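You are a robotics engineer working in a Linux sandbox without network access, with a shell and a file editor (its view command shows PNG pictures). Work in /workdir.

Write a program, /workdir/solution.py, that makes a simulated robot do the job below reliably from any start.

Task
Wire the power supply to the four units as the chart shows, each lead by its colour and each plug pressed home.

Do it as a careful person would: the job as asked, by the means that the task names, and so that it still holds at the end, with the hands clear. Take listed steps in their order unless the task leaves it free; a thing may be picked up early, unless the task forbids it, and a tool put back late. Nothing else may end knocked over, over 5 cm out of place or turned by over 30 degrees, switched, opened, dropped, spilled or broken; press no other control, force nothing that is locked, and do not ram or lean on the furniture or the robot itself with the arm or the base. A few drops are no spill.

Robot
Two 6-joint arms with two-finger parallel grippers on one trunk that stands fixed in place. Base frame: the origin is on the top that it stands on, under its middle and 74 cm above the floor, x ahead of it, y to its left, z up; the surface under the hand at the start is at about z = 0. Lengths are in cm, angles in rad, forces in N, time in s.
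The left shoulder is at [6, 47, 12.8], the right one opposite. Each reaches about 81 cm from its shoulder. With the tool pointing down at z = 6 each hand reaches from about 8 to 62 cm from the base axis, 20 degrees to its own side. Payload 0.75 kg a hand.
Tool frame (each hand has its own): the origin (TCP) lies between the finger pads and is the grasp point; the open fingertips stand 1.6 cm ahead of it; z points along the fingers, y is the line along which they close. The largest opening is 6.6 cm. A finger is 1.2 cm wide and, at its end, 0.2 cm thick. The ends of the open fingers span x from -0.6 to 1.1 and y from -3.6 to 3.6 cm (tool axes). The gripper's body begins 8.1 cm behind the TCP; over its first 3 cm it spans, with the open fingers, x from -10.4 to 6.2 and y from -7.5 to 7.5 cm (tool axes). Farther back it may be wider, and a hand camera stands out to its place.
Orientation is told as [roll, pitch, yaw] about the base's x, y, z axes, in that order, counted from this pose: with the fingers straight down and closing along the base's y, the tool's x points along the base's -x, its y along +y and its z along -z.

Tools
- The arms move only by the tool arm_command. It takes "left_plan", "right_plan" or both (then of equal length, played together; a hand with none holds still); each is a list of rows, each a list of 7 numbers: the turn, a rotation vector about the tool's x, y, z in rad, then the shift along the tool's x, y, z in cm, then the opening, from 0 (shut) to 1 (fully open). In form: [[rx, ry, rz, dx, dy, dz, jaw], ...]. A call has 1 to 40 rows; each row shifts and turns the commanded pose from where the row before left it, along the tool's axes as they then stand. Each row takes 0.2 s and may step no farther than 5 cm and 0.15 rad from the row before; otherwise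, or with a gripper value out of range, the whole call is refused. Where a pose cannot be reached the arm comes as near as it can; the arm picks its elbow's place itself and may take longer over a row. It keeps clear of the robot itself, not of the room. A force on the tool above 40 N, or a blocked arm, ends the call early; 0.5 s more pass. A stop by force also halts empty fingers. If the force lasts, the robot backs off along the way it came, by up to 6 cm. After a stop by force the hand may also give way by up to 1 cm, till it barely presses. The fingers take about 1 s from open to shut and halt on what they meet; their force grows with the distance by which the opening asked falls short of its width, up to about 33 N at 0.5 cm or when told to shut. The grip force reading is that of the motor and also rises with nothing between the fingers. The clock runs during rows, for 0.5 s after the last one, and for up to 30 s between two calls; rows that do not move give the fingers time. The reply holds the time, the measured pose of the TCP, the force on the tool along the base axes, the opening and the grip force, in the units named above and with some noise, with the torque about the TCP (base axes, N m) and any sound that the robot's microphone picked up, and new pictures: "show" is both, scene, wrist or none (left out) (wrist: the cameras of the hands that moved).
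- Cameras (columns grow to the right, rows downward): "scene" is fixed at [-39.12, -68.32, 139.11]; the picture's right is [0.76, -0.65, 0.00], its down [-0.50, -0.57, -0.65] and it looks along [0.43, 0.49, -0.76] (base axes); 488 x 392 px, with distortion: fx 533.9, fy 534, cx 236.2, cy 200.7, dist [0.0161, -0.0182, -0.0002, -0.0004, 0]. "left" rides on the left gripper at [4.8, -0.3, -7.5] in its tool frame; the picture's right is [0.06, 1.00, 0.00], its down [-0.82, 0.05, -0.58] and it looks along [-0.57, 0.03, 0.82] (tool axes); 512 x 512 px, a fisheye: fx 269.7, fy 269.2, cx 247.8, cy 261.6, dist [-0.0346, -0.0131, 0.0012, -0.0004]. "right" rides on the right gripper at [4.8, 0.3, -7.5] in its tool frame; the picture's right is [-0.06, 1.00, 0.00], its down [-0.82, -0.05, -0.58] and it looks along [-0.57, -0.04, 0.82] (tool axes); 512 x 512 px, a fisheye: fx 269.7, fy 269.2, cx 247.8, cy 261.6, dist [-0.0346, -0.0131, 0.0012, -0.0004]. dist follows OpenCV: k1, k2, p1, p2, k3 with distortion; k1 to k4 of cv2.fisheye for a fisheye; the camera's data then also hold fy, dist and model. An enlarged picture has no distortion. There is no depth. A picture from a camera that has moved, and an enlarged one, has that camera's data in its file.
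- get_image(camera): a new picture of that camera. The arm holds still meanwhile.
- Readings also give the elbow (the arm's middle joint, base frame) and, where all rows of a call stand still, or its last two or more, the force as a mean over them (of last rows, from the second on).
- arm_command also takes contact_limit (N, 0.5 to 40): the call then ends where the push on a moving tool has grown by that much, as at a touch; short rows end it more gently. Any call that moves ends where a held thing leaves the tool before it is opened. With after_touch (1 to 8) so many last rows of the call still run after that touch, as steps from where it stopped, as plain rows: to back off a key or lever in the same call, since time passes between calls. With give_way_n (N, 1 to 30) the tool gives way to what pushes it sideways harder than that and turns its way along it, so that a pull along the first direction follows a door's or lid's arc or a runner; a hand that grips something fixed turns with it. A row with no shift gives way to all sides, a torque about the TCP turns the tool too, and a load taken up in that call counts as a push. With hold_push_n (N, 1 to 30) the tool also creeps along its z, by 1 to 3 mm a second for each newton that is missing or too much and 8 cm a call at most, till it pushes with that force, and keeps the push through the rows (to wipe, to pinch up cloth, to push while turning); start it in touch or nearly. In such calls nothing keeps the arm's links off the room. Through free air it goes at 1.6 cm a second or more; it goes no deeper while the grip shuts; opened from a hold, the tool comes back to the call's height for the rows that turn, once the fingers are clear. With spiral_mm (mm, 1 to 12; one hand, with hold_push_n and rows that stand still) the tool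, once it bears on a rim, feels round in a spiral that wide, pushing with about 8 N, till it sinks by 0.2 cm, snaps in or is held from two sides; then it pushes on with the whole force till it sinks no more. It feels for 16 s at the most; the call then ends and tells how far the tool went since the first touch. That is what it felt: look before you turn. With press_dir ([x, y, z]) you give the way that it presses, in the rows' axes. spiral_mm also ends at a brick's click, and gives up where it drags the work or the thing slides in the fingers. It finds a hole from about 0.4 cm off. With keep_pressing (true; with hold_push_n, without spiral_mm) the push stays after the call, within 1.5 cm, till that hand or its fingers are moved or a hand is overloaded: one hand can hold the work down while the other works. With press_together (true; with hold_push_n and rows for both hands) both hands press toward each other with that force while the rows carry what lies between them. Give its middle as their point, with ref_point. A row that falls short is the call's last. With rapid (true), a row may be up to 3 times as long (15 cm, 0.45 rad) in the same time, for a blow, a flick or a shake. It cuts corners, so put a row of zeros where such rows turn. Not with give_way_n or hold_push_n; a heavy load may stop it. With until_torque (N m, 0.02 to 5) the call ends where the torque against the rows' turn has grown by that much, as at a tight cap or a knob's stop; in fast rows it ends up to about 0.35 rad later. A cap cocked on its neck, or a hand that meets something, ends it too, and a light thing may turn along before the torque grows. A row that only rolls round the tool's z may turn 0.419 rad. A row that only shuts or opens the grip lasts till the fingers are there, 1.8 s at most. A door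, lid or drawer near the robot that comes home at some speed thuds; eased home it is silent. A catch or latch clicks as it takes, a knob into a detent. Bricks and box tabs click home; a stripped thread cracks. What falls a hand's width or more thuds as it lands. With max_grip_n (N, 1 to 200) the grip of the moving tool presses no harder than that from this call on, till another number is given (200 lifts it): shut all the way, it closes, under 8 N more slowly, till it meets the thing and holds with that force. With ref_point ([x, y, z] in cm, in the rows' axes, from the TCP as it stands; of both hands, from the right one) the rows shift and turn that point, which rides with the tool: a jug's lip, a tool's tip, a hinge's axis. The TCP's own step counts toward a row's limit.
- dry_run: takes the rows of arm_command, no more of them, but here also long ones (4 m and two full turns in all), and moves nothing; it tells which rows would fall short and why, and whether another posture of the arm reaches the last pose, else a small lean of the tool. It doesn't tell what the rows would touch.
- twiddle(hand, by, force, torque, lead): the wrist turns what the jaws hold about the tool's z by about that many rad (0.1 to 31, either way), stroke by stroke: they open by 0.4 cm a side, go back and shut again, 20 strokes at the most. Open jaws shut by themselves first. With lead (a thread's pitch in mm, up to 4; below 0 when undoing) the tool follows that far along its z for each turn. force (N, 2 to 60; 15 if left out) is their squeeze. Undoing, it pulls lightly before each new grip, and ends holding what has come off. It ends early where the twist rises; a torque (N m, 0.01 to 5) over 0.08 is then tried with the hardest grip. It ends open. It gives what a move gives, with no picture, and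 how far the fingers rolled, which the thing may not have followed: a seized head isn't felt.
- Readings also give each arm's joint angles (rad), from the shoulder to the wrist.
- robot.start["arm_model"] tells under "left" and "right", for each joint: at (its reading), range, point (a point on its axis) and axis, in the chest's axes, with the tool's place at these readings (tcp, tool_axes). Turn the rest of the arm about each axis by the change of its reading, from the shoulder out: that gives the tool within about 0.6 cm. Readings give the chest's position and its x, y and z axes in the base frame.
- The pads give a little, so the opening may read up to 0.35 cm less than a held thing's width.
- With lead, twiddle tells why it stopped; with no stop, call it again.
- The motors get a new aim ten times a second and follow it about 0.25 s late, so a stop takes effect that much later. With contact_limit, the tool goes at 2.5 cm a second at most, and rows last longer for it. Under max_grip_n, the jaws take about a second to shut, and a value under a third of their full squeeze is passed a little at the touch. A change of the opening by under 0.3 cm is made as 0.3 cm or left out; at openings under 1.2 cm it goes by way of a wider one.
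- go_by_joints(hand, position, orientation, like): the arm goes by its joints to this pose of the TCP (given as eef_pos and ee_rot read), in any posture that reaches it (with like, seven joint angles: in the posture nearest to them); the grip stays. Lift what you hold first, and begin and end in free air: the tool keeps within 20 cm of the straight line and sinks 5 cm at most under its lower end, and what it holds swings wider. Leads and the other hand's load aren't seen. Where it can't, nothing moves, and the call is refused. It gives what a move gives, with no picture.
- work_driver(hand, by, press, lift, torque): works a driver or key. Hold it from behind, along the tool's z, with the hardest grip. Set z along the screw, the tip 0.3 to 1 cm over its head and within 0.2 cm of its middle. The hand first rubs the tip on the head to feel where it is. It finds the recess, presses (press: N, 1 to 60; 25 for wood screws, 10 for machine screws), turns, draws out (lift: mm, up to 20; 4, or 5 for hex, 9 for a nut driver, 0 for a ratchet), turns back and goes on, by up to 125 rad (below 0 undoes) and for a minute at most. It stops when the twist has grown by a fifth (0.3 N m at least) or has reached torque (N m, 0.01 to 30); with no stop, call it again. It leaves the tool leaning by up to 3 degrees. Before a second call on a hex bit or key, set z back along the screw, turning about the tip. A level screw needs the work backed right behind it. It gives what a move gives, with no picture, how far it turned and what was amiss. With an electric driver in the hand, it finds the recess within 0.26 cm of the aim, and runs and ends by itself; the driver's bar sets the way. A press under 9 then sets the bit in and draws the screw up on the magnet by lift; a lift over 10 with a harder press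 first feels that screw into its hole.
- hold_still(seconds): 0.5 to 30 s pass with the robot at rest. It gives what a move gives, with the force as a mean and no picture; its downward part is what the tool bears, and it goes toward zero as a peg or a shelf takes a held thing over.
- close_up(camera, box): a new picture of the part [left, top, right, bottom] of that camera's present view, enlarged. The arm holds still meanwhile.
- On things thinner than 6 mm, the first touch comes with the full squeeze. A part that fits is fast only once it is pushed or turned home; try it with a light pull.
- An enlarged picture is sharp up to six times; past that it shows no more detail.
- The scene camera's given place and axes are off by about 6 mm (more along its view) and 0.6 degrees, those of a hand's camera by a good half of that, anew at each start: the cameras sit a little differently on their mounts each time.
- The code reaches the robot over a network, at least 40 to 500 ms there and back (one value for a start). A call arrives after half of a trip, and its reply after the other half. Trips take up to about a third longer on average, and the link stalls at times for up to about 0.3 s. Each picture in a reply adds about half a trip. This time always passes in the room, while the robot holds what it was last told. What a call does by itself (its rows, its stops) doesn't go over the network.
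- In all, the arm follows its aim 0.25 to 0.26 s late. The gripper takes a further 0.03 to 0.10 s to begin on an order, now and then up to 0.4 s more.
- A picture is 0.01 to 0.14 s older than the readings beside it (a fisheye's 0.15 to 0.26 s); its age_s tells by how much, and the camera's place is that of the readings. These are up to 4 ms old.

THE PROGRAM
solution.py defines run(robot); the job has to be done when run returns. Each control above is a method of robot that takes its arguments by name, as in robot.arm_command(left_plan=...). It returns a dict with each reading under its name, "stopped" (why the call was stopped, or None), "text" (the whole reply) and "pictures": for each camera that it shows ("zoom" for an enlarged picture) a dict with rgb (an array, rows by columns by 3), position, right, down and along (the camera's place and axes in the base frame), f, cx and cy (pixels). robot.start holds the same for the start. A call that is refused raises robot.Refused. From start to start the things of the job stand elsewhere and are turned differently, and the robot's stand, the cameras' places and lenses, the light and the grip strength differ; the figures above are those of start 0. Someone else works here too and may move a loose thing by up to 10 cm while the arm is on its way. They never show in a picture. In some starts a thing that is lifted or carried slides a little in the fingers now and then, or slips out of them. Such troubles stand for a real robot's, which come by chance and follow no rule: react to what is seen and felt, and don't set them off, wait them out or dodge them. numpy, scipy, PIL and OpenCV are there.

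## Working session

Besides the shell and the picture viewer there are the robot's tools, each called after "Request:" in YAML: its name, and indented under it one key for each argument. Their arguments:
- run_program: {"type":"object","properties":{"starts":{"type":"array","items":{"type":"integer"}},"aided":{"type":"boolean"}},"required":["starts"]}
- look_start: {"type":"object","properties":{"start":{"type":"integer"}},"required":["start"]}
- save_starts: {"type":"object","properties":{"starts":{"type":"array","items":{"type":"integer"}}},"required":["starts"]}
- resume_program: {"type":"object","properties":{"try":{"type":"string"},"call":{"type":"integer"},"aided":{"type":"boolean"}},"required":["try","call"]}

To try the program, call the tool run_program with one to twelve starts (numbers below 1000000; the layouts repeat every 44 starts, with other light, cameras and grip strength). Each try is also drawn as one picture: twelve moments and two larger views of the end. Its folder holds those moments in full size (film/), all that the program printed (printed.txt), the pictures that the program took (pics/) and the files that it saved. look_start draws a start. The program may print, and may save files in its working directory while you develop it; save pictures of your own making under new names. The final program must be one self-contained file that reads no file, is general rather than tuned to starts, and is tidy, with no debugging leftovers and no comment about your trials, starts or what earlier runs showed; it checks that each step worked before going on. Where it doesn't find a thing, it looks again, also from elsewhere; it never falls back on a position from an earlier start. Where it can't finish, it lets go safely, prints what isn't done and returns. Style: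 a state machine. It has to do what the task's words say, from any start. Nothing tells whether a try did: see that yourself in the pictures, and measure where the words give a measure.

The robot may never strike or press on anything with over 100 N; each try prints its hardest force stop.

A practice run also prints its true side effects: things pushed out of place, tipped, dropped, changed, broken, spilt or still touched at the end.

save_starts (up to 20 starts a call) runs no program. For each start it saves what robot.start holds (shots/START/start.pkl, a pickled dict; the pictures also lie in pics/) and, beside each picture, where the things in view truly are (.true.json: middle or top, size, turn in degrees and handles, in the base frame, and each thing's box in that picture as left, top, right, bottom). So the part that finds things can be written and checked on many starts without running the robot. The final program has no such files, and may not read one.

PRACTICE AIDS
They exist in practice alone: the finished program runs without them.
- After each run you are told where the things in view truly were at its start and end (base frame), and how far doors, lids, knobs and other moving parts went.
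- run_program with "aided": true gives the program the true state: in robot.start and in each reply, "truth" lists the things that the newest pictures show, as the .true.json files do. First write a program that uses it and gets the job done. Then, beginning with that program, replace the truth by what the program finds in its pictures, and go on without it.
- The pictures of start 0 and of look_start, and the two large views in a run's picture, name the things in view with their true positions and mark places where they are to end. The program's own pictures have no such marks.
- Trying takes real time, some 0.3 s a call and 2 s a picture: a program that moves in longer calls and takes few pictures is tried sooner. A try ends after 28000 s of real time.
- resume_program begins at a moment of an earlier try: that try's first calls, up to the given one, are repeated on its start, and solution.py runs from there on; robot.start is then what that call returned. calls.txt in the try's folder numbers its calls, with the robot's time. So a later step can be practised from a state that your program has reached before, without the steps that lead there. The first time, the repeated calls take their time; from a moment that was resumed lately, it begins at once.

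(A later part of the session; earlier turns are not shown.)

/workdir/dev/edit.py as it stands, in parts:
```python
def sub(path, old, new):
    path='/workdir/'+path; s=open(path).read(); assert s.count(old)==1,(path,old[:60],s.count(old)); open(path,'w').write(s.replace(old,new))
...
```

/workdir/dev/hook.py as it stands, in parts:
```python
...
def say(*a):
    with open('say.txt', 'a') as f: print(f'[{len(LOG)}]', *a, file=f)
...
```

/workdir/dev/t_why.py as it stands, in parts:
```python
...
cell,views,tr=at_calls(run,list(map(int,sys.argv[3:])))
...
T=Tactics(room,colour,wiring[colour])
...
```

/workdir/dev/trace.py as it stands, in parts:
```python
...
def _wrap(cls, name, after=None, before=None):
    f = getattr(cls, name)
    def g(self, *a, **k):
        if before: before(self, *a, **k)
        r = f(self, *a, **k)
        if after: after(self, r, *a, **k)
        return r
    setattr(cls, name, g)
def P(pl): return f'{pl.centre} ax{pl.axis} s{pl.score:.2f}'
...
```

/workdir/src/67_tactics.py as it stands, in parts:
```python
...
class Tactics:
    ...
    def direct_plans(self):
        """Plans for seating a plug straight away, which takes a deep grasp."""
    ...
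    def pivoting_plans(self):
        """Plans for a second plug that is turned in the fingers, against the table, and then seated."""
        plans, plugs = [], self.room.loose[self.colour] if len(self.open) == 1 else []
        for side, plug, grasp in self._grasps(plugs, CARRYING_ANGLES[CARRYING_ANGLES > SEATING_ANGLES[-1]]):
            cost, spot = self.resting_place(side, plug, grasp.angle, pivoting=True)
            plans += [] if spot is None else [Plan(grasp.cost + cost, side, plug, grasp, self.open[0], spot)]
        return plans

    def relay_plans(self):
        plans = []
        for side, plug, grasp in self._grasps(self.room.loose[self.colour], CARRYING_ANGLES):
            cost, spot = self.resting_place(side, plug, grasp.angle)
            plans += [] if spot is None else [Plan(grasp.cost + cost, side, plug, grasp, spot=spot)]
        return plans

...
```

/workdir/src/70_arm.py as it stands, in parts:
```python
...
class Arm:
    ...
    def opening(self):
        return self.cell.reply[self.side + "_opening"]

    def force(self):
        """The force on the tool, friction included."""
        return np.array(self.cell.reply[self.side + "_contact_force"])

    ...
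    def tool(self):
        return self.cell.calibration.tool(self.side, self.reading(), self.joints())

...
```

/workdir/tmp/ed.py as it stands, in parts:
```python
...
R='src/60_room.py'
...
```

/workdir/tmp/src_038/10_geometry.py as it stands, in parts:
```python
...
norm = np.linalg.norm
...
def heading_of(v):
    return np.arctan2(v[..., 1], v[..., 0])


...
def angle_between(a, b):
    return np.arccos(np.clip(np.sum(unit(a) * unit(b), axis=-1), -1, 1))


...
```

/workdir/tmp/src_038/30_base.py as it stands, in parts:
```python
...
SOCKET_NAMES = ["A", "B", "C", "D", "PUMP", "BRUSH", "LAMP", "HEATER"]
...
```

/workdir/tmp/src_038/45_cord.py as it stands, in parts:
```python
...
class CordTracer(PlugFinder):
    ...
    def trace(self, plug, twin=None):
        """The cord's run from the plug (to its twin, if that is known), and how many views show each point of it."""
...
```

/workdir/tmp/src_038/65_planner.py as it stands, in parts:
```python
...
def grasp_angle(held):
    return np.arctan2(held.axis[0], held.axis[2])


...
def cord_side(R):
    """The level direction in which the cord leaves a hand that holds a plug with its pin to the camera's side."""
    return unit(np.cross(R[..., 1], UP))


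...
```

```bash
cd /workdir && cat src/70_arm.py src/75_cell.py
```

```text
# ---------------------------------------------------------------- moving an arm

SNAG_FORCE, HEAVIEST = 24.0, 37.0


class Setback(Exception):
    """A step did not come off as planned."""


class Snag(Setback):
    """Something has held the hand back on its way."""


def reading_of(reply, side):
    R = Rotation.from_euler("xyz", reply[side + "_ee_rot"]).as_matrix() @ FINGERS_DOWN
    return Pose(R, reply[side + "_eef_pos"])


def row_between(start, end, jaw):
    step = start.inverse() @ end
    return [float(value) for value in (*rotvec_of(step.R), *step.p, jaw)]


class Arm:
    """Moves one arm to true poses. aim is the commanded pose, which the soft joints trail."""

    def __init__(self, cell, side):
        self.cell, self.side = cell, side
        self.kinematics = cell.calibration.kinematics[side]
        self.aim, self.aim_is_sure = self.reading(), True
        self.jaw = min(1.0, self.opening() / FULL_OPENING)
        self.held, self.sinking = None, False

    @property
    def other(self):
        return self.cell.arms[SIDES[1 - SIDES.index(self.side)]]

    @property
    def planner(self):
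        return Planner(self.cell.room.beside(self.other.kinematics, self.other.tool()), self.kinematics)

    def reading(self):
        return reading_of(self.cell.reply, self.side)

    def joints(self):
        return np.array(self.cell.reply[self.side + "_joint angles"])[JOINTS]

    def opening(self):
        return self.cell.reply[self.side + "_opening"]

    def force(self):
        """The force on the tool, friction included."""
        return np.array(self.cell.reply[self.side + "_contact_force"])

    def push(self):
        return self.force()[2]

    def tool(self):
        return self.cell.calibration.tool(self.side, self.reading(), self.joints())

    def plug(self):
        return self.held.moved(self.tool())

    def _aim_for(self, pose):
        q = self.kinematics.solve(pose.R, pose.p)[0] - self.cell.calibration.offsets(self.side)
        return self.kinematics.forward(q)[0]

    def _command(self, rows, **options):
        """Plays the rows. A stop takes the commanded poses of both arms back to where the tools are."""
        reply = self.cell.reply = self.cell.call("arm_command", **{self.side + "_plan": rows}, **options)
        self.jaw = rows[-1][6]
        if reply["stopped"] or "out of reach" in reply["text"]:
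            for arm in self.cell.arms.values():
                arm.aim, arm.aim_is_sure = arm.reading(), False
            raise (Snag if reply["stopped"] else Setback)(f"the {self.side} arm was stopped")

    def _follow(self, aims, opening=None, stride=4.0, rest=0, **options):
        """Commands the aims in turn, in rows of at most stride that ease in and out."""
        jaw = self.jaw if opening is None else opening / FULL_OPENING
        aims = [self.aim] + aims
        offsets = np.array([a.offset_to(b) for a, b in zip(aims, aims[1:])])
        lengths = np.maximum(norm(offsets[:, :3], axis=1) / stride, norm(offsets[:, 3:], axis=1) / 0.14) + 1e-6
        marks = np.r_[0, np.cumsum(lengths)]
        pace = np.ones(int(marks[-1]) + 1) if marks[-1] < 2 else np.r_[0.5, np.ones(int(marks[-1])), 0.5]
        steps = [self.aim]
        for mark in np.cumsum(pace) / pace.sum() * marks[-1]:
            k = min(np.searchsorted(marks, mark) - 1, len(lengths) - 1)
            steps.append(aims[k].nudged(offsets[k] * (mark - marks[k]) / lengths[k]))
        steps += [steps[-1]] * rest
        for first in range(0, len(steps) - 1, 40):
            part = steps[first:first + 41]
            self.aim = part[-1]
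            self._command([row_between(a, b, jaw) for a, b in zip(part, part[1:])], **options)

    def nudge(self, shift, spin=(0, 0, 0), stride=1.0, **options):
        """Shifts and turns the commanded pose (base axes)."""
        self._follow([self.aim.nudged(np.r_[shift, spin])], stride=stride, **options)

    def feel(self, shift):
        """Shifts slowly, stopping where something holds the hand back; returns whether it got through."""
        try:
            self.nudge(shift, stride=2.0, contact_limit=SNAG_FORCE)
        except Setback:
            return False
        return True

    def slip_out(self, caught=False):
        """Lifts the empty hand out from among the cords; where it catches in one, it moves aside first."""
        for attempt in range(caught, 6):
            sidesteps = self.planner.sidesteps(self.tool(), self.opening()) if attempt else []
            if len(sidesteps):
                self.feel(sidesteps[(attempt - 1) % len(sidesteps)] + 0.5 * UP)
            rise = self.planner.way_up(self.tool(), self.opening())
            if norm(rise) < 1 or self.feel(rise):
                return

    def swing(self, spin, point):
        """Turns the hand about that point of the held plug, which stays as it lies and slides between the pads."""
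        plug, turns = self.plug(), [turn(share * spin) for share in (0.25, 0.5, 0.75, 1.0)]
        hinge = self.aim(self.tool().local(point))
        self._follow([Pose(R, hinge - R @ hinge) @ self.aim for R in turns], stride=0.5)
        self.held = Plug(self.held.centre, plug.axis @ self.tool().R)

    def steer(self, pose, gain=1.0, stride=1.5):
        """Moves the commanded pose by what the tool still lacks of pose."""
        offset = gain * self.tool().offset_to(pose)
        self.nudge(offset[:3], offset[3:], stride=stride)

    def glide(self, poses, opening=None, stride=3.0, rest=0):
        """Goes straight from pose to pose, without regard to the room."""
        self._follow([self._aim_for(pose) for pose in poses], opening, stride, rest)

    def way_to(self, pose, opening=0.0, **limits):
        return self.planner.route(self.tool(), pose, max(opening, self.opening()), self.held, **limits)

    def travel(self, pose, opening=None, stride=4.0, rest=0, way=None, **limits):
        """Goes to pose by a free way. If the held plug's cord catches, the hand goes back the way it came."""
        way = way or self.way_to(pose, opening or 0.0, **limits)
        if way is None:
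            raise Setback(f"the {self.side} arm has no free way")
        self._regain_aim()
        try:
            self.glide(way, opening, stride, rest)
            if norm((self.tool().p - pose.p) * [1, 1, 0.4]) > 1.8:
                raise Snag(f"the {self.side} arm is held back")
        except Snag:
            if self.held is None:
                self.slip_out(caught=True)
            else:
                got_to = np.argmin([norm(self.tool().offset_to(step) * [1, 1, 1, 15, 15, 15]) for step in way])
                self.glide(way[got_to::-1], stride=2.5)
            raise

    def grip(self, opening):
        self._command([[0.0] * 6 + [opening / FULL_OPENING]])

    def let_go(self):
        self.held = None
        with suppress(Setback):
            self.relax()
        self.grip(PINCH_OPENING)
        try:
            self.nudge(self.planner.retreat(self.tool()), stride=2.0)
        except Setback:
            self.relax()
        self.slip_out()

    def holds(self, thinnest=0.1, thickest=FULL_OPENING):
        return self.jaw == 0 and thinnest < self.opening() < thickest

    def holds_plug(self):
        return self.holds(0.95, 1.35)

    def reckoning(self, view):
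        """Takes places as the view shows them to where the arm's own readings put them."""
        return self.tool() @ self.cell.calibration.mount(self.side) @ view.pose.inverse()

    def relax(self):
        """Takes the commanded pose back to where the tool is, so that it no longer presses."""
        if not self.aim_is_sure:
            try:
                self._command([[0.0] * 3 + (-0.15 * UP @ self.tool().R).tolist() + [self.jaw]] * 4, contact_limit=0.5)
            except Setback:
                return
        self._follow([self.reading()], stride=0.5)

    def lean(self, more, offset):
        """Presses down by so many newtons more while the commanded pose also moves by offset."""
        step, height = offset + self.kinematics.give(self.joints(), -more * UP), self.tool().p[2]
        self.nudge(step[:3], step[3:], stride=0.5)
        self.sinking = self.tool().p[2] < height - 0.05

    def bear_down(self, over, force, lowest):
        """Presses down with that force, kept plumb over that pose, unless the tool sinks to the height lowest."""
        for _ in range(5):
            lacking = force - self.push()
            if self.tool().p[2] < lowest or lacking < 2.0:
                return
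            self.lean(min(lacking, 6.5), 0.8 * self.tool().offset_to(over) * [1, 1, 0, 1, 1, 1])

    def heave(self, goal):
        """Pulls up ever harder till the load follows, and then on to the height of goal; returns whether it got there.

        The load can pivot between the pads; the wrist follows the rest of its turn."""
        start, more, rise = self.tool(), 20.0, 0.0
        shift, spin = np.split(start.offset_to(goal), 2)
        spin -= (spin @ start.R[:, 1]) * start.R[:, 1]
        way = np.r_[shift + np.cross(spin, self.kinematics.hand * start.R[:, 2]), spin] / shift[2]
        for _ in range(20):
            before, aside = self.tool().p[2], self.force() * [1, 1, 0]
            self.lean(-more, rise * way + self.kinematics.give(self.joints(), 0.3 * aside * (norm(aside) > 8)))
            if self.tool().p[2] > goal.p[2] - 0.15 or self.push() < -HEAVIEST:
                break
            rise = np.clip(self.tool().p[2] - before, 0, min(0.3, goal.p[2] - self.tool().p[2]))
            more = 6.0 if self.tool().p[2] < start.p[2] + 0.15 else 4.0 - 10 * rise
        return self.tool().p[2] > goal.p[2] - 0.3

    def _regain_aim(self):
        """Names the commanded pose outright where a stop has reset it or the wrist has flipped over."""
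        read = self.reading()
        q = self.kinematics.solve(read.R, read.p)[0]
        if self.aim_is_sure and np.abs(q - self.joints()).max() < 0.5:
            return
        try:
            self.cell.reply = self.cell.call(
                "go_by_joints", hand=self.side, position=read.p.tolist(), like=np.insert(q, 2, 0.0).tolist(),
                orientation=Rotation.from_matrix(read.R @ FINGERS_DOWN).as_euler("xyz").tolist())
            self.aim, self.aim_is_sure = read, True
        except self.cell.robot.Refused:
            pass


# ---------------------------------------------------------------- the robot and what it sees

class Cell:
    """The two arms, their cameras, the running calibration and the room."""

    def __init__(self, robot):
        self.robot, self.reply = robot, robot.start
        start = robot.start
        chest = Pose(Rotation.from_matrix(np.array(start["chest axes"]).T).as_matrix(), start["chest position"])
        kinematics = {side: Kinematics(start["arm_model"][side], chest) for side in SIDES}
        mounts = {side: reading_of(start, side).inverse() @ View(start["pictures"][side]).pose for side in SIDES}
        self.calibration = Calibration(kinematics, mounts)
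        self.room = Room(self.calibration)
        self.arms = {side: Arm(self, side) for side in SIDES}
        self.finder = BaseFinder()
        self.heard = Counter()

    def call(self, control, **arguments):
        """Uses one of the robot's controls, counting the sounds of plugs that snap home or pop out."""
        reply = getattr(self.robot, control)(**arguments)
        self.heard.update(sound for sound in ("snap", "pop") if sound in str(reply.get("heard")))
        return reply

    def _hand_view(self, arm, picture, light=None):
        mount = self.calibration.mount(arm.side)
        view = View(picture, mount, arm.opening(), light)
        view.pose = arm.tool() @ mount
        return view

    def first_picture(self, arm):
        return self._hand_view(arm, self.robot.start["pictures"][arm.side])

    def picture(self, arm):
        return self._hand_view(arm, self.call("get_image", camera=arm.side)["pictures"][arm.side])

    def look(self, arm):
        """A new picture from the arm's camera, placed by the base where that shows in it."""
        view = self.picture(arm)
        view.marks = self._sight_base(arm, view)
        if not view.marks and self._marks_due(view) >= 12 and self._seek_base(view, 13.0, 30):
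            view.marks = self._sight_base(arm, view)
        return view

    def _marks_due(self, view):
        marks = self.calibration.base()(np.c_[self.finder.marks[:, :2], np.full(len(self.finder.marks), TOP)])
        distance = norm(marks - view.pose.p, axis=1)
        return np.sum(view.shows(marks) & (distance < 36) & (view.pose.p[2] - TOP > 0.3 * distance))

    def _sight_base(self, arm, view):
        """Corrects the calibration and the view's pose by the base's print; returns how many marks agree."""
        calibration, read, q = self.calibration, arm.reading(), arm.joints()
        expected, _, cov = calibration.expect(arm.side, read, q)
        spread = 2 * np.sqrt(np.diag(cov)) + np.r_[[0.2] * 3, rad([0.5] * 3)]
        unsure = spread[3:].max() > rad(2.5)
        camera, marks, cov = self.finder.locate(view, expected, spread, reach=4.0 if unsure else 1.5,
                                                yaws=rad([-6, -3, 0, 3, 6] if unsure else [0]),
                                                tilts=rad([-3, 0, 3] if unsure else [0]))
        if len(marks) < (7 if unsure else 4):
            return 0
        if not calibration.observe(arm.side, read, q, camera, cov):
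            if len(marks) < 8:
                return 0
            calibration.place_base(calibration.base(), 1.5)
            if not calibration.observe(arm.side, read, q, camera, cov):
                return 0
        view.pose = calibration.base() @ camera
        return len(marks)

    def find_base(self, arm, view):
        """Searches the whole bench ahead of the robot for the base, whose units face the robot."""
        self.calibration.place_base(Pose(turn(UP * rad(-90)), [32.0, 5.0, 0.0]), 25.0)
        return self._seek_base(view, 25.0, 24) and self._sight_base(arm, view) > 0

    def _seek_base(self, view, reach, swing):
        """Searches the view for the base within reach and swing (degrees) of where it was thought to be."""
        prior = self.calibration.base().inverse() @ view.pose
        camera, marks, _ = self.finder.locate(view, prior, np.r_[[2.0] * 3, rad([4] * 3)], reach, enough=12,
                                              yaws=rad(np.arange(-swing, swing + 1, 3)), tilts=rad([-3, 0, 3]))
        if len(marks) < 10:
            return False
        base = view.pose @ camera.inverse()
        self.calibration.place_base(Pose(base.R, base(UP * TOP)), 3.0)
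        return True

    def close_up(self, arm, view, point, radius):
        """An enlarged picture of what lies within radius of point; the arm has not moved since view."""
        half = np.clip(view.focal[0] * radius / norm(point - view.pose.p), 42, 110)
        middle = np.clip(view.pixels(point), half, view.size - 1 - half)
        box = [int(value) for value in (*(middle - half), *(middle + half))]
        zoom = self._hand_view(arm, self.call("close_up", camera=arm.side, box=box)["pictures"]["zoom"], view.light)
        zoom.pose, zoom.marks = view.pose, view.marks
        return zoom

    def viewpoints(self, arm, target, distance, **options):
        return arm.planner.viewpoints(arm.tool(), target, distance, self.calibration.mount(arm.side), **options)

    def visit(self, arm, viewpoints):
        """Looks from the cheapest of the viewpoints that the arm has a free way to; None if there is none."""
        for _, pose in sorted(viewpoints, key=by_cost)[:4]:
            way = arm.way_to(pose, FULL_OPENING)
            if way is not None:
                arm.travel(pose, FULL_OPENING, way=way)
                return self.look(arm)
        return None

    def look_round(self, arm, target, distance, count=2):
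        """Views of target along different lines of sight."""
        views = []
        for _ in range(count):
            view = self.visit(arm, self.viewpoints(arm, target, distance, taken=[target - v.pose.p for v in views]))
            if view is not None:
                views.append(view)
        return views
```

```bash
cd /workdir && cat dev/trace.py && cat dev/t_why.py && cat dev/edit.py && cat dev/brief.sh
```

```text
# dev tracing
STOP = dict(seated=99, state=None, calls=10**9)
class Halt(BaseException): pass
def _wrap(cls, name, after=None, before=None):
    f = getattr(cls, name)
    def g(self, *a, **k):
        if before: before(self, *a, **k)
        r = f(self, *a, **k)
        if after: after(self, r, *a, **k)
        return r
    setattr(cls, name, g)
def P(pl): return f'{pl.centre} ax{pl.axis} s{pl.score:.2f}'
def tr(job, colour=None):
    c = colour or job.colour
    return 'TRUE ' + ' '.join(f"{t['centre']} y{t['yaw']:.0f} t{t['tilt']}" for t in job.cell.robot.things(f'{c} plug')) if job.cell.robot.truth else ''
def snapshot(job, name):
    robot = job.cell.robot; reply = job.cell.reply
    job.cell.robot = None; job.cell.reply = {k: v for k, v in reply.items() if k != 'pictures'}
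    keep = dict(calls=len(LOG) + OFFSET[0], state=name, x=job.calibration.x.copy(), cov=job.calibration.cov.copy(), wiring=job.wiring, colour=job.colour,
                chart=None if job.room.chart is None else (job.room.chart.R, job.room.chart.p), seated=dict(job.room.seated),
                loose={c: [(p.centre, p.axis, p.score) for p in v] for c, v in job.room.loose.items()}, hints=copy.deepcopy(job.hints), unchecked=list(job.unchecked), unhooked=set(job.unhooked), confirmed=set(job.confirmed), side=job.arm and job.arm.side,
                aims={s: (a.aim.R, a.aim.p, a.aim_is_sure, a.jaw) for s, a in job.cell.arms.items()})
    job.cell.robot, job.cell.reply = robot, reply
    SNAPS.append(keep)
SNAPS = []; OFFSET = [0]; T0 = _time.time()
def _state(name):
    def before(job):
        say(f"== {name} {job.colour} t={job.cell.reply['t']:.0f} wall={_time.time()-T0:.0f}")
        if name == 'choose_lead': snapshot(job, name)
        if name == STOP['state'] or name == 'choose_lead' and len(job.confirmed) >= STOP['seated'] or len(LOG) > STOP['calls']: raise Halt
    f = getattr(Job, name)
    def g(job):
        before(job)
        try: return f(job)
        except Exception as e:
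            say('!! SETBACK', name, e, extra(job.cell.reply)); raise
    setattr(Job, name, g)
for _s in State: _state(_s.name.lower())
_wrap(Job, 'calibrate', lambda j, r: say('cal', np.degrees(j.calibration.x[:6]), j.calibration.x[6:9], np.degrees(j.calibration.x[12:18]), j.calibration.x[18:21], j.calibration.x[24:], [round(j.calibration.doubt(s), 2) for s in SIDES]))
_wrap(Job, 'read_chart', lambda j, r: say('chart', j.room.chart.p, j.wiring))
_wrap(Cell, 'look', lambda c, v, arm: say('look', arm.side, 'marks', v.marks, 'tool', arm.tool().p, 'resid', (arm.reckoning(v)(c.room.socket(5)) - c.room.socket(5))))
_wrap(Job, '_note_plugs', lambda j, r, views: [say('  note', c, [P(p) for p in j.room.loose[c]], len(r[c]), tr(j, c)) for c in HUES if j.room.loose[c] or c == j.colour])
def show_plan(j, r):
    p = j.plan
    if r in (State.PICK, State.PINCH_CORD): say('plan', p.side, round(np.degrees(p.grasp.angle)), f'cost {p.cost:.1f}', j.colour, p.plug.centre, p.spot.centre if p.socket is None else SOCKET_NAMES[p.socket], f'overhang {p.overhang:.1f}' if p.overhang else '', f'LIFT {p.lift.side} {p.lift.grip.p}' if p.lift else '')
for _n in ('make_plan', 'plan_tug', 'check_cord'): _wrap(Job, _n, show_plan)
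_wrap(CordTracer, 'trace', lambda t, r, *a: say('  traced', ''.join(map(str, r[1])), 'under', np.all(np.abs(t.base.local(r[0])) < BLOCKS[1, 1], axis=-1).sum(), 'foot', max(round(cv2.pointPolygonTest(r[0][:, None, :2].astype(np.float32), f[:2].tolist(), True), 1) for f in t.base(FEET))))
def peek(j, label):
    if j.cell.robot.truth:
        j.cell.robot.get_image(camera='scene'); say('  ', label, [(t['centre'], t['yaw'], t['tilt']) for t in j.cell.robot.things('machine base')], tr(j))
_wrap(Job, 'raise_base', lambda j, r: (say('  raised', j.arm.other.tool().p - j.hold_on_base.p, j.cell.reply[j.arm.other.side + '_contact_force'], j.arm.other.opening()), peek(j, 'base up')), lambda j: peek(j, 'base before'))
_wrap(Job, 'lower_base', lambda j, r: peek(j, 'base down'))
_wrap(Job, '_sight_loose', lambda j, r, *a, **k: say('  loose', P(r), 'inhand', j.arm.tool().local(r.centre), 'F', j.arm.push(), tr(j)))
_wrap(Job, 'pick', lambda j, r: say('  picked', j.arm.opening(), P(j.arm.held)))
_wrap(Job, '_take_sight', lambda j, r: say('  held', P(j.arm.held), f'change {r:.2f}', 'world', P(j.arm.plug()), 'tip', j.arm.plug().tip - j.mouth, tr(j)))
_wrap(Job, '_sight_seated', lambda j, r, v: say('  seated', SOCKET_NAMES[j.number], r and f'{P(r)} gap {r.at(BODY_FRONT)[2] - TOP:.2f}', f'dist {norm(v.pose.p - j.room.socket(j.number)):.0f}', tr(j)))
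_wrap(Job, 'carry', lambda j, r: j.room.loose[j.colour] and (say('  landing', j.room.loose[j.colour][0].centre, 'cs', round(np.degrees(heading_of(cord_side(j.seat.R)))), 'bearing', round(np.degrees(heading_of(j.room.loose[j.colour][0].axis)))), peek(j, 'landed')))
CUR = {}
_wrap(Job, '_peck', lambda j, r, s: (say(f'  pecked {s[2] - r:.2f}'), CUR.clear()), lambda j, s: CUR.update(socket=s))
_wrap(Job, 'press', lambda j, r: CUR.clear(), lambda j: CUR.update(socket=j.mouth))
_wrap(Job, 'recover', None, lambda j: CUR.clear())
_wrap(Arm, 'bear_down', None, lambda a, o, f, l: say('   bear', f, o.p))
_wrap(Arm, 'nudge', lambda a, r, sh, *x, **k: CUR and say('    nudge', np.array(sh, float), 'tip', a.plug().tip - CUR['socket'], 'F', np.array(a.cell.reply[a.side + '_contact_force']), a.opening()))
_wrap(Arm, 'relax', lambda a, r: say('    relax', extra(a.cell.reply), a.tool().p, np.array(a.cell.reply[a.side + '_contact_force'])))
_wrap(Arm, 'feel', lambda a, r, sh: say('    feel' if r else '    snag', sh, a.tool().p, np.array(a.cell.reply[a.side + '_contact_force'])))
_wrap(Cell, 'call', lambda c, r, *a, **k: 'heard' in r and say('    HEARD', r['heard']))
_wrap(Arm, 'grip', lambda a, r, o: say('    grip', o, a.opening(), a.tool().p))

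def restore(robot, folder, calls):
    first, _ = pickle.load(open(f'/workdir/runs/{folder}/log.pkl', 'rb'))
    snap = [s for s in pickle.load(open(f'/workdir/runs/{folder}/snaps.pkl', 'rb')) if s['calls'] == calls][0]
    first['pictures'] = {c: dict(p, rgb=cv2.imdecode(p['rgb'], 1)) for c, p in first['pictures'].items()}
    robot.first = robot._pack(first); robot.start = first; job = Job(robot); OFFSET[0] = calls
    job.cell.reply = robot.hold_still(seconds=.5)
    job.calibration.x, job.calibration.cov, job.wiring, job.hints = snap['x'], snap['cov'], snap['wiring'], snap['hints']
    job.room.chart = Pose(*snap['chart']); job.room.seated.update(snap['seated'])
    for c, v in snap['loose'].items(): job.room.loose[c] = [Plug(*p) for p in v]
    for s, (R, p, sure, jaw) in snap['aims'].items():
        a = job.cell.arms[s]; a.aim, a.aim_is_sure, a.jaw = Pose(R, p), sure, jaw
    job.arm = job.cell.arms[snap['side']]; job.base_found = job.surveyed = True; job.calibrated = set(SIDES)
    job.unchecked, job.confirmed = snap.get('unchecked', []), snap.get('confirmed', set())
    job.unhooked = snap.get('unhooked', set())
    job.find_base = lambda: State.CHOOSE_LEAD
    return job
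RESUME = None
def run(robot):
    robot = Logged(robot)
    try: (restore(robot, *RESUME) if RESUME else Job(robot)).run()
    except Halt: pass
    except Exception:
        import traceback; say(traceback.format_exc()); raise
    finally:
        robot.save(); pickle.dump(SNAPS, open('snaps.pkl', 'wb')); say('snaps', [(s['calls'], len(s['seated'])) for s in SNAPS], f'wall {_time.time()-T0:.0f}')
# t_why.py run colour call call : plans from these views
exec(open('/workdir/dev/load.py').read())
run,colour=sys.argv[1:3]
cell,views,tr=at_calls(run,list(map(int,sys.argv[3:])))
room=cell.room
wiring=_RUNS[run][1][0]['wiring']
found=PlugFinder(views,colour,cell.calibration.base()).search(lambda q: room.to_chart(np.linspace([v.pose.p for v in views],q,30)).min()>.4)
found=[p for p in found if all(norm(p.centre-room.home(n).centre)>2 for n in room.seated)]
room.loose[colour]=found[:sum(n not in room.seated for n in wiring[colour])]
print({SOCKET_NAMES[n]:room.socket(n) for n in wiring[colour]},[(p.centre,round(np.degrees(heading_of(p.axis)))) for p in room.loose[colour]])
T=Tactics(room,colour,wiring[colour])
for kind,plans in (('direct',T.direct_plans()),('relay',T.relay_plans())):
    for p in sorted(plans,key=by_cost)[:4]:
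        print(kind,round(p.cost,1),p.side,round(np.degrees(p.grasp.angle)),'g',round(p.grasp.cost,1),SOCKET_NAMES[p.socket] if p.spot is None else (p.spot.centre,round(np.degrees(heading_of(p.spot.axis)))))
def sub(path, old, new):
    path='/workdir/'+path; s=open(path).read(); assert s.count(old)==1,(path,old[:60],s.count(old)); open(path,'w').write(s.replace(old,new))
def between(path, start, end, new):
    """replace from start up to (not including) end"""
    path='/workdir/'+path; s=open(path).read(); assert s.count(start)==1,(path,start,s.count(start))
    i=s.index(start); j=len(s) if end is None else s.index(end,i+1); open(path,'w').write(s[:i]+new+s[j:])
#!/bin/bash
# brief trace of a run
grep -E "plan (left|right)|SETBACK|landing|landed|== regrip|== verify|Error|Trace|raised|base (up|down)|snaps|snag|HEARD (pop|thud|rip)|== inspect" /workdir/runs/$1/say.txt | sed -e "s/'stops so far[^']*',\? \?//" -e "s/snaps.*wall/wall/" -e 's/  */ /g' -e 's/hand out of reach, approached as far as the arm can//' -e 's/(the readings are from after the stop); the commanded pose is now the//' -e 's/landed \[([^)]*)\]/landed/' | cut -c1-${2:-150}
```

```bash
cd /workdir && cat src/65_planner.py src/60_room.py
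```

```text
# ---------------------------------------------------------------- planning for one arm

# A grasp's angle lies between the fingers and the plug's pin, which then points to the camera's side.
SEATING_ANGLES = rad([28, 36, 44, 52, 58, 64])
CARRYING_ANGLES = rad([40, 52, 70, 90, 105, -70, -90, -105])
NARROW_OPENING, PINCH_OPENING, FULL_OPENING = 1.9, 2.6, 6.6
FINGERTIP, APPROACH, BACK_OFF, RELIEF_GRIP, HOVER, TETHER = 1.6, 7.0, 4.0, -1.93, 3.7, 20.0
Grasp = namedtuple("Grasp", "cost pose angle opening")


def by_cost(option):
    return option[0]


def stacked(poses):
    return np.array([pose.R for pose in poses]), np.array([pose.p for pose in poses])


def grasp_pose(plug, closing, angle, opening=PINCH_OPENING):
    """The tool round the plug, closing about along the given line, as deep as what it rests on lets it go."""
    y = unit(closing - (closing @ plug.axis) * plug.axis)
    if abs(plug.axis[2]) < 0.6 and abs(y[2]) < 0.2:
        flat = unit(np.cross(UP, plug.axis))
        y = flat * np.sign(flat @ y)
    z = np.cos(angle) * plug.axis + np.sin(angle) * np.cross(plug.axis, y)
    R = np.column_stack([np.cross(y, z), y, z])
    middle = plug.at(-0.15)
    lowest = middle[2] - plug.floor + min(-0.6 * R[2, 0], 0.8 * R[2, 0]) - abs(y[2]) * opening / 2
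    depth = np.clip((lowest + 0.1) / max(-z[2], 0.1), 0.0, 0.55)
    return Pose(R, middle - (FINGERTIP - depth) * z)


def lying_grasp(angle):
    """The grasp of a plug that lies on the table at the origin, pointing along x, and that plug as it is held."""
    plug = Plug(BODY_RADIUS * UP, [1, 0, 0])
    pose = grasp_pose(plug, np.array([0, -np.sign(angle), 0]), angle)
    return pose, plug.moved(pose.inverse())


def grasp_angle(held):
    return np.arctan2(held.axis[0], held.axis[2])


def bite(held):
    """How far the fingertips' corners reach beyond the held plug's axis."""
    onward = np.sign(held.axis[0]) * np.cross(held.axis, [0.0, 1.0, 0.0])
    return np.max((FINGER_HULL[:2] - held.centre) @ onward)


def held_by_relief(angle):
    """The plug in the tool's frame with the fingertips round its strain relief, where they bear on its shoulder."""
    axis = np.array([np.sin(angle), 0.0, np.cos(angle)])
    return Plug(np.array([0.45, 0.0, 1.3]) - RELIEF_GRIP * axis, axis)


def seating_pose(held, plug, turned):
    """The tool's pose, near the axes turned, that puts the held plug (tool frame) where plug is."""
    R = turn_onto(turned @ held.axis, plug.axis) @ turned
    return Pose(R, plug.centre - R @ held.centre)


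def cord_side(R):
    """The level direction in which the cord leaves a hand that holds a plug with its pin to the camera's side."""
    return unit(np.cross(R[..., 1], UP))


def winding_cost(angle):
    """A cord that is drawn this far round from the cord's side wraps the fingers and hides the pin."""
    return np.clip((np.abs(angle) - rad(60)) / rad(40), 0, 4) ** 2


def carrying_cost(anchor, start, start_side, end, end_side):
    """The cost of the winding that a cord tied at anchor gets on the direct way from start to end."""
    swing = wrapped(heading_of(anchor - end) - heading_of(anchor - start))
    wound = wrapped(heading_of(anchor - start) - heading_of(start_side)) + swing \
        - wrapped(heading_of(end_side) - heading_of(start_side))
    return winding_cost(wound) + 0.3 * winding_cost(swing)


def tether_cost(anchor, R, p, held):
    """The cost of a way for a plug whose cord ends at anchor.

    An anchor above the base's top is a seated plug, which must not be pulled at. Its cord stands in an arch, which
    the gripper's rail would pick up if the hand turned low down."""
    seated, stretch = anchor[2] > TOP + 2, norm(p + R @ held.at(RELIEF_END) - anchor, axis=1)
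    if seated and stretch.max() > max(TETHER + 3, stretch[0] + 0.5):
        return np.inf
    sides = np.unwrap(heading_of(held.axis[0] * cord_side(R)))
    wound = np.unwrap(wrapped(heading_of(anchor - p) - sides))
    return np.clip(stretch - TETHER + 1, 0, None).sum() + winding_cost(wound).max() \
        + seated * np.abs(np.diff(sides)) @ np.clip((anchor[2] + 10 - p[1:, 2]) / 5, 0, 1.5)


class Planner:
    """Rates tool poses and ways between them for one arm; the lower a cost the better, inf is impossible."""

    def __init__(self, room, kinematics):
        self.room, self.kinematics = room, kinematics

    def slack(self, R, p):
        """How far the arm is from being stretched, from a joint's end and from a straight wrist; 1 is ample."""
        q, _, _, spare = self.kinematics.solve(R, p)
        to_limit = np.minimum(q - self.kinematics.low, self.kinematics.high - q).min(axis=-1)
        return np.stack([(spare - 1.2) / 6.5, (to_limit - 0.06) / 0.35, (q[..., 4] - 0.15) / 0.45], axis=-1)

    def strain(self, R, p):
        slack = self.slack(R, p)
        return np.where(slack.min(axis=-1) > 0.1, 1.5 * np.sum(np.clip(1 - slack, 0, 1) ** 2, axis=-1), np.inf)

    def _balls(self, R, p, opening, held):
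        balls = hand_balls(opening, held)
        _, elbow, wrist, _ = self.kinematics.solve(R, p)
        forearm = wrist[:, None] + np.array([0.2, 0.4, 0.6, 0.8])[:, None] * (elbow - wrist)[:, None]
        centres = np.concatenate([p[:, None] + np.einsum("nij,bj->nbi", R, balls[:, :3]), forearm], axis=1)
        return centres, np.r_[balls[:, 3], [FOREARM_RADIUS] * 4]

    def clearance(self, R, p, opening, held=None, but=None):
        """How far the hand stays from hard things; the fingers' ends alone may reach the table or the base's top."""
        centres, radii = self._balls(R, p, opening, held)
        centres[..., 2] += np.where(radii < 1.0, np.where(centres[..., 2] > TOP - 0.3, 0.7, 0.0), 0.0)
        above = centres[..., 2] + np.where(radii < 1.0, 1.0, 0.0)
        return (np.minimum(self.room.distance(centres, but), above) - radii).min(axis=1)

    def drop(self, pose, opening, held):
        """How far the hand can sink from pose before it or the held plug meets something."""
        depths = np.arange(0.0, pose.p[2] + 1, 0.5)
        gaps = self.clearance(*stacked([pose.shifted(-depth * UP) for depth in depths]), opening, held)
        return depths[np.argmax(gaps < 1.5)]

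    def brushing(self, R, p, opening, cords):
        """Roughly how many cm of the cords the hand would push aside."""
        raised = np.concatenate([cord[cord[:, 2] > 1.5] for cord in cords] + [np.zeros((0, 3))])
        if not len(raised):
            return np.zeros(len(p))
        centres, radii = self._balls(R, p, opening, None)
        gaps = (cdist(centres.reshape(-1, 3), raised).reshape(len(p), -1, len(raised)) - radii[:, None]).min(axis=1)
        return np.clip(1 - gaps / 2, 0, 1.5).sum(axis=1)

    def cost(self, R, p, opening=PINCH_OPENING, cords=(), but=None, room=0.25):
        total = self.strain(R, p)
        able = np.isfinite(total)
        if able.any():
            spare = self.clearance(R[able], p[able], opening, but=but) - room
            total[able] += np.where(spare > 0, 1 / (0.3 + np.clip(spare, 0, 3)), np.inf) \
                + 0.27 * self.brushing(R[able], p[able], opening, cords)
        return total

    def allows(self, pose, opening, but=None):
        """Whether a pose that has come about unplanned will just do."""
        R, p = stacked([pose])
        return self.slack(R, p).min() > 0 and self.clearance(R, p, opening, but=but)[0] > -0.15

    def _with_access(self, R, p, shifts, opening, cords, but):
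        """The cost of poses that the hand also has to reach from the shifted ones."""
        costs = self.cost(R, p, opening, cords, but)
        for shift in shifts:
            able = np.isfinite(costs)
            if able.any():
                costs[able] += 0.3 * self.cost(R[able], (p + shift)[able], opening, cords, but)
        return costs

    def grasp_costs(self, R, p, opening=PINCH_OPENING, but=None):
        return self._with_access(R, p, (-APPROACH * R[..., 2], 5 * UP), opening, self.room.cords(), but)

    def lying_costs(self, places, headings, angle):
        """The cost of that grasp for plugs lying at the places."""
        pose, spins = lying_grasp(angle)[0], turns_about(UP, headings)
        return self.grasp_costs(spins @ pose.R, places + spins @ pose.p)

    def grasps(self, plug, angles):
        """The best grasp of the plug at each of the angles that has one."""
        flat, other = across(plug.axis)
        closings = [np.cos(a) * flat + np.sin(a) * other for a in np.arange(24) * np.pi / 12]

        def best(angle, opening):
            poses = [grasp_pose(plug, closing, angle, opening) for closing in closings]
            R, p = stacked(poses)
            bites = np.array([bite(plug.moved(pose.inverse())) for pose in poses])
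            lowest = p[:, 2] + FINGERTIP * R[:, 2, 2] - np.abs(R[:, 2, 1]) * opening / 2
            usable = (lowest > plug.floor - 0.2) & (bites > min(0.3, plug.centre[2])) & (R[:, 2, 2] < -0.35)
            costs = np.where(usable, 2 * np.abs(R[:, 2, 1]) + 10 * np.clip(0.6 - bites, 0, None), np.inf)
            if usable.any():
                costs[usable] += self.grasp_costs(R[usable], p[usable], opening, plug.centre)
            return Grasp(costs.min() + PINCH_OPENING - opening, poses[costs.argmin()], angle, opening)

        found = [min(best(angle, PINCH_OPENING), best(angle, NARROW_OPENING), key=by_cost) for angle in angles]
        return [grasp for grasp in found if np.isfinite(grasp.cost)]

    def seatings(self, number, held, partner=None):
        """Costs, axes and places of the tool, all round the socket, with the held plug pressed home.

        A plug that stands under the fingers hides the socket from the hand's camera."""
        home = self.room.home(number)
        R = turns_about(UP, np.arange(36) * np.pi / 18) @ turn_onto(held.axis, -UP)
        p = home.centre - R @ held.centre
        cords = self.room.cords() + ([] if partner is None else [cord_between(home, self.room.home(partner))])
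        costs = self._with_access(R, p, (2 * HOVER * UP, -APPROACH * R[..., 2]), PINCH_OPENING, cords, home.centre)
        for other in set(self.room.seated) - {number}:
            way = self.room.socket(number) - self.room.socket(other)
            costs += 12 * (norm(way) < 8) * np.clip(1.5 - angle_between(way, cord_side(R)) / rad(15), 0, 1)
        return costs, R, p

    def retreat(self, pose):
        """The shift that takes the open fingers off a plug: along them if it can, so that no cord stays hooked."""
        back, inward = -pose.R[:, 2], unit((self.kinematics.shoulder - pose.p) * [1, 1, 0])
        shifts = np.array([BACK_OFF * back + 0.5 * UP, 2 * back + 3 * UP, 4 * UP + inward, 3 * (UP + inward)])
        return shifts[np.argmax(np.isfinite(self.strain(np.array([pose.R] * len(shifts)), pose.p + shifts)))]

    def way_up(self, pose, opening):
        """The shift that lifts the hand out from among the cords, or as far as the arm can."""
        R, p = stacked([self._raised(pose.R, pose.p, pose.p[2] + rise) for rise in np.arange(0.0, 17.0, 2.0)])
        beyond_reach = np.r_[np.isinf(self.strain(R, p))[1:], True]
        return p[np.argmax((self.brushing(R, p, opening, self.room.cords()) < 1) | beyond_reach)] - pose.p

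    def sidesteps(self, pose, opening):
        """Free level shifts for a hand that has caught in the cords, those that lead out of them first."""
        shifts = 6 * level(np.arange(8) * np.pi / 4)
        R = np.array([pose.R] * len(shifts))
        costs = sum(self.cost(R, pose.p + share * shifts, opening, self.room.cords(), room=0.0) for share in (0.5, 1))
        return shifts[np.argsort(costs)[:np.isfinite(costs).sum()]]

    def _leg(self, start, end, style):
        """Tool poses from start to end: straight, by the joints, or straight but turned as by the joints."""
        q0, q1 = (self.kinematics.solve(pose.R, pose.p)[0] for pose in (start, end))
        offset = start.offset_to(end)
        count = int(max(norm(offset[:3]) / 3, norm(offset[3:]) / 0.13,
                        0 if style == "straight" else np.abs(q1 - q0).max() / 0.13)) + 1
        shares = np.arange(1, count + 1) / count
        if style == "straight":
            return [start.nudged(offset * share) for share in shares]
        swung = [self.kinematics.forward(q0 + (q1 - q0) * share)[0] for share in shares[:-1]] + [end]
        if style == "joints":
            return swung
        return [Pose(pose.R, start.p + offset[:3] * share) for pose, share in zip(swung, shares)]

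    def _raised(self, R, p, height):
        """The pose lifted to that height, and drawn in toward the shoulder where the arm is too short for that."""
        if height <= p[2]:
            return Pose(R, p)
        p = np.array([p[0], p[1], height])
        lacking = max(0.0, 3.0 - self.kinematics.solve(R, p)[3])
        return Pose(R, p + 1.5 * lacking * unit((self.kinematics.shoulder - p) * [1, 1, 0]))

    def _ways(self, start, goal, heights, bulge):
        """Ways that rise to one of the heights, cross in a bulge and come down; the hand may turn as it rises."""
        def crossing(first):
            poses = self._leg(first, last, style)
            detours = bulge * np.sin(np.linspace(0, np.pi, len(poses) + 1)[1:])
            return [pose.shifted([detour, 0, 0]) for pose, detour in zip(poses, detours)] \
                + self._leg(last, goal, "straight")

        clear = start.shifted(4 * UP)
        for height, style in itertools.product(heights, ("straight", "turned", "joints")):
            above, last = self._raised(start.R, start.p, height), self._raised(goal.R, goal.p, height)
            yield self._leg(start, above, "straight") + crossing(above)
            if height > clear.p[2] + 4:
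                for R in (goal.R, turn_onto(start.R[:, 2], -UP) @ start.R):
                    above = self._raised(R, start.p, height)
                    yield self._leg(start, clear, "straight") + self._leg(clear, above, style) + crossing(above)

    def route(self, start, goal, opening, held=None, anchor=None, heights=(0, 12, 15, 19, 24, 30, 36), bulge=0.0):
        """The best free way from start to goal, with the held plug's cord ending at anchor; None if there is none."""
        ends = self.clearance(*stacked([start, goal]), opening, held)
        if ends[1] < -0.5:
            return None
        cords, best, least = self.room.cords(), None, np.inf
        for poses in self._ways(start, goal, heights, bulge):
            R, p = stacked([start] + poses)
            slack, steps = self.slack(R, p), np.diff(self.kinematics.solve(R, p)[0], axis=0)
            if np.any(slack < np.minimum(slack[0], 0) - 0.03) or np.abs(steps).max() > 0.45:
                continue
            needed = np.minimum(1.2, np.minimum(ends[0] + 0.1 * norm(p - start.p, axis=1),
                                                ends[1] + 0.1 * norm(p - goal.p, axis=1)) - 0.4)
            gaps = self.clearance(R, p, opening, held)
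            if np.any(gaps < needed):
                continue
            sweeps = norm(np.diff(p[:, :2], axis=0), axis=1) + 12 * norm(np.diff(R, axis=0), axis=(1, 2))
            cost = 0.1 * len(poses) + 0.06 * np.sum(np.clip(4 - gaps, 0, 4) ** 2) \
                + self.brushing(R[1:], p[1:], opening, cords) @ (0.1 + 0.15 * sweeps)
            if anchor is not None:
                cost += tether_cost(anchor, R, p, held)
            if cost < least:
                best, least = poses, cost
        if best is None and bulge < 10:
            return self.route(start, goal, opening, held, anchor, heights, bulge + 6)
        return best

    def viewpoints(self, start, target, distance, mount, taken=(), pitches=(42, 20, 0, -20)):
        """Costs and tool poses that show target from that far, unlike the sight lines taken; the handiest first."""
        sight = np.array([-np.sin(rad(18)), 0.0, np.cos(rad(18))])
        R = np.array([tool_axes(yaw, pitch) for yaw in np.arange(12) * np.pi / 6 for pitch in rad(pitches)])
        eyes = target - distance * R @ sight
        p = eyes - R @ mount.p
        now = self.kinematics.solve(start.R, start.p)[0]
        costs = self.cost(R, p, FULL_OPENING, self.room.cords() * 3, room=2.0) \
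            + 0.4 * np.abs(self.kinematics.solve(R, p)[0] - now).max(axis=1) + 0.02 * norm(p - start.p, axis=1) \
            + 3 * np.array([behind_blocks(self.room.calibration.base(), eye, target) for eye in eyes])
        for line in taken:
            costs += 6 * np.clip(1 - angle_between(target - eyes, line) / rad(35), 0, 1)
        return [(costs[k], Pose(R[k], p[k])) for k in np.argsort(costs) if np.isfinite(costs[k])]


# ---------------------------------------------------------------- what the hand must keep clear of

# Balls that fill the hand: x, y, z in tool axes and radius. A finger's y counts from its pad.
FINGER_BALLS = np.array([(x, y, z, r) for xs, y, z, r in (
    ((-0.3, 0.45), 0.05, 1.3, 0.3), ((-0.45, 0.6), 0.2, 0.45, 0.45), ((-0.7, 0.7), 0.35, -0.6, 0.65),
    ((-1.0, 0.9), 0.65, -2.0, 0.9), ((-1.4, 1.2), 1.3, -3.9, 1.25), ((-0.7, 0.6), 1.6, -6.0, 1.4)) for x in xs])
HAND_BALLS = np.array([(x, y, -8.25, 1.35) for x in (-2.2, 1.4) for y in np.linspace(-6.3, 6.3, 7)]
                      + [(x, y, z, 1.9) for x, z in ((-9.0, -11.3), (-7.0, -12.6), (-9.2, -13.0)) for y in (-0.8, 0.8)]
                      + [(4.9, 0, -8.0, 1.45), (3.3, 0, -9.2, 1.1), (-4.5, 0, -11.0, 1.6)]
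                      + [(0, 0, -11.5, 3.3), (0, 0, -15.5, 3.3), (0, 0, -20.0, 4.0)])
BULK_BALLS = np.array([(0, y, z, r) for ys, z, r in (((-2.5, 2.5), -1.0, 2.0), ((-3.5, 3.5), -5.0, 3.0),
                                                     ((-5.0, 0.0, 5.0), -8.5, 3.2)) for y in ys]
                      + [(4.5, 0, -8.0, 2.0), (-7.5, 0, -12.0, 3.8), (0, 0, -13.5, 4.0), (0, 0, -20.0, 4.5)])
FOREARM_RADIUS = 4.0

# This far to the right of the base's middle the bench holds things of other jobs, up to this height.
WORKPLACE_END, CLUTTER = 42.0, 10.0


def hand_balls(opening, held=None):
    balls = [(FINGER_BALLS + [0, opening / 2, 0, 0]) * [1, side, 1, 1] for side in (1, -1)] + [HAND_BALLS]
    if held is not None:
        balls.append(np.c_[held.at(np.array([-1.8, -0.7, 0.7, 2.0])), [0.4, 0.65, 0.65, 0.3]])
    return np.vstack(balls)


def arm_bulk(kinematics, pose):
    """A few large balls round the hand and the forearm, as the other arm has to mind them."""
    _, elbow, wrist, _ = kinematics.solve(pose.R, pose.p)
    return np.vstack([np.c_[pose(BULK_BALLS[:, :3]), BULK_BALLS[:, 3]],
                      np.c_[np.linspace(wrist, elbow, 6), np.full(6, FOREARM_RADIUS)]]) + [0, 0, 0, 1.5]


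def beyond(excess):
    """Distance to a solid, from how far a point lies beyond each of its faces."""
    return norm(np.maximum(excess, 0), axis=-1) + np.minimum(excess.max(axis=-1), 0)


class Room:
    """The machine base, the chart, the robot's own stands and the leads, as far as they are known."""

    def __init__(self, calibration):
        self.calibration, self.chart = calibration, None
        self.seated, self.tried_spots, self.other_arm = {}, [], np.zeros((0, 4))
        self.loose = {colour: [] for colour in HUES}
        self.stands = [(0.0, 0.0, 5.7, 10.5), (-1.0, 0.0, 3.2, 40.0)]
        for kinematics in calibration.kinematics.values():
            x, y, _ = kinematics.shoulder
            self.stands += [(x, y, 12.0, 12.0), (x, y, 9.0, 18.0), (x - 10, y, 10.0, 10.0), (x - 19, y, 11.0, 10.0)]

    def supposing(self, colour, loose, number=None):
        """The room as it would be with that lead's loose plugs elsewhere, and one more in the socket number."""
        room = copy.copy(self)
        room.loose = {**self.loose, colour: loose}
        room.seated = self.seated if number is None else {**self.seated, number: colour}
        return room

    def beside(self, kinematics, pose):
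        """The room with that arm in it, its tool at pose."""
        room = copy.copy(self)
        room.other_arm = arm_bulk(kinematics, pose)
        return room

    def socket(self, number):
        return self.calibration.base()(SOCKETS[number])

    def home(self, number):
        """A plug as it sits when it is pressed home in that socket."""
        return Plug(self.socket(number) + (PIN_TIP - HOME_DEPTH) * UP, -UP)

    def plugs(self, colour):
        return [self.home(number) for number, own in self.seated.items() if own == colour] + self.loose[colour]

    def cords(self, colours=HUES):
        """The runs that the cords may take; the arch between two seated plugs may have flopped to either side."""
        runs = []
        for colour in colours:
            if len(self.plugs(colour)) == 2:
                run = cord_between(*self.plugs(colour))
                flops = turns_about(unit(run[-1] - run[0]), rad([-70, 0, 70]))
                runs += [run] if self.loose[colour] else list(run[0] + (run[1::2] - run[0]) @ flops)
        return runs

    def twin(self, colour, plug):
        return next((other for other in self.plugs(colour) if other is not plug), None)

    def foot_within(self, run, margin):
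        """The foot of the base that stands inside the cord's loop or within margin of it; None if there is none."""
        for foot in self.calibration.base()(FEET):
            inside = cv2.pointPolygonTest(run[:, None, :2].astype(np.float32), foot[:2].tolist(), True)
            if inside > -margin and norm(run[[0, -1]] - foot, axis=1).sum() < CORD_LENGTH and run[:, 2].min() < 2:
                return foot
        return None

    def under_plate(self, points):
        return np.all(np.abs(self.calibration.base().local(points)) < BLOCKS[1, 1], axis=-1)

    def on_bench(self, points):
        """Whether the points lie well off the left arm's stand and the bench's edges behind and beside it."""
        x, y, _ = np.moveaxis(points - self.calibration.kinematics["left"].shoulder, -1, 0)
        return (x > -2) & (y < 2) & (np.hypot(x, y) > 20)

    def to_base(self, points):
        local = self.calibration.base().local(points)[..., None, :]
        return beyond(np.maximum(BLOCKS[:, 0] - local, local - BLOCKS[:, 1])).min(axis=-1)

    def to_chart(self, points):
        """Until the chart has been seen, all the space behind the base is kept free for it."""
        chart = self.chart or self.calibration.base() @ Pose(p=[0, BLOCKS[1, 1, 1] - CHART_FRONT, 0])
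        x, y, z = np.moveaxis(chart.local(points), -1, 0)
        face = np.maximum(z * np.cos(CHART_LEAN) - (y - CHART_FRONT) * np.sin(CHART_LEAN), z - CHART_HEIGHT)
        return beyond(np.stack([np.abs(x) - CHART_HALF_WIDTH * (1 if self.chart else 2), face], axis=-1))

    def to_cords(self, points, colours=HUES):
        return cdist(points, np.concatenate(self.cords(colours) + [np.full((1, 3), 1e3)])).min(axis=1)

    def distance(self, points, but=None):
        """From the points to the nearest hard thing other than the table and the plug at the place but.

        A loose plug rolls aside, so only its core counts."""
        points = np.asarray(points, float)
        nearest = np.minimum(self.to_base(points), self.to_chart(points))
        along = self.calibration.base().local(points)[..., 0]
        nearest = np.minimum(nearest, beyond(np.stack([WORKPLACE_END - along, points[..., 2] - CLUTTER], axis=-1)))
        for x, y, radius, height in self.stands:
            excess = np.stack([norm(points[..., :2] - [x, y], axis=-1) - radius, points[..., 2] - height], axis=-1)
            nearest = np.minimum(nearest, beyond(excess))
        to_arm = cdist(points.reshape(-1, 3), self.other_arm[:, :3]) - self.other_arm[:, 3]
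        nearest = np.minimum(nearest, to_arm.min(axis=1, initial=np.inf).reshape(nearest.shape))
        for plug in itertools.chain(*map(self.plugs, HUES)):
            if but is None or norm(plug.centre - but) > 1.1:
                along = np.clip((points - plug.centre) @ plug.axis, -1.7, 1.3)
                radius = BODY_RADIUS if plug.centre[2] > TOP else 0.25
                nearest = np.minimum(nearest, norm(points - plug.at(along), axis=-1) - radius)
        return nearest
```

```bash
cd /workdir && python - <<'E'
exec(open('dev/edit.py').read())
sub('dev/t_why.py',"('direct',T.direct_plans()),('relay',T.relay_plans()))","('direct',T.direct_plans()),('pivot',T.pivoting_plans()),('relay',T.relay_plans()))")
sub('dev/t_why.py',"sorted(plans,key=by_cost)[:4]","sorted(plans,key=by_cost)[:3]")
sub('dev/trace.py',"p.spot.centre if p.socket is None else SOCKET_NAMES[p.socket],","'' if p.spot is None else (p.spot.centre, round(np.degrees(heading_of(p.spot.axis)))), '' if p.socket is None else SOCKET_NAMES[p.socket],")
sub('dev/trace.py',"_wrap(Job, '_sight_seated'","_wrap(Arm, 'swing', lambda a, r, s, p: say('  swung', np.degrees(norm(s)), 'F', a.force(), a.opening(), a.tool().p, 'pitch', np.degrees(angle_between(a.tool().R[:, 2], -cord_side(a.tool().R)))))\n_wrap(Job, '_sight_held', lambda j, r, v: j.arm.tool().p[2] < 3 and say('  inhand', P(j.arm.held), f'angle {np.degrees(grasp_angle(j.arm.held)):.0f} change {r:.2f}', tr(j)))\n_wrap(Job, '_sight_seated'")
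E
(time python dev/t_why.py 038_start63 green 441 443) 2>&1 | tail -14; python dev/t_why.py 038_start55 red 354 356
```

```text
{'D': array([42.76,  3.69,  4.6 ]), 'BRUSH': array([32.8 , 16.47,  4.6 ])} [(array([ 43.85, -10.3 ,   0.62]), -123)]
relay 19.4 right 90 g 1.2 (array([ 28.62, -10.46,   0.64]), -135)
relay 19.5 right 105 g 1.1 (array([30.03, -9.04,  0.64]), -135)
relay 20.5 right -105 g 1.9 (array([30.03, -9.04,  0.64]), -160)

real	0m2.201s
user	0m2.241s
sys	0m0.159s
{'A': array([34.95, 18.38,  4.6 ]), 'LAMP': array([25.25,  5.4 ,  4.6 ])} [(array([47.15, 26.94,  0.68]), 68)]
relay 20.4 left -105 g 3.2 (array([34.95, 38.38,  0.64]), 90)
relay 20.6 left 105 g 3.3 (array([34.95, 38.38,  0.64]), 90)
relay 21.7 left -90 g 4.6 (array([34.95, 38.38,  0.64]), 90)
```

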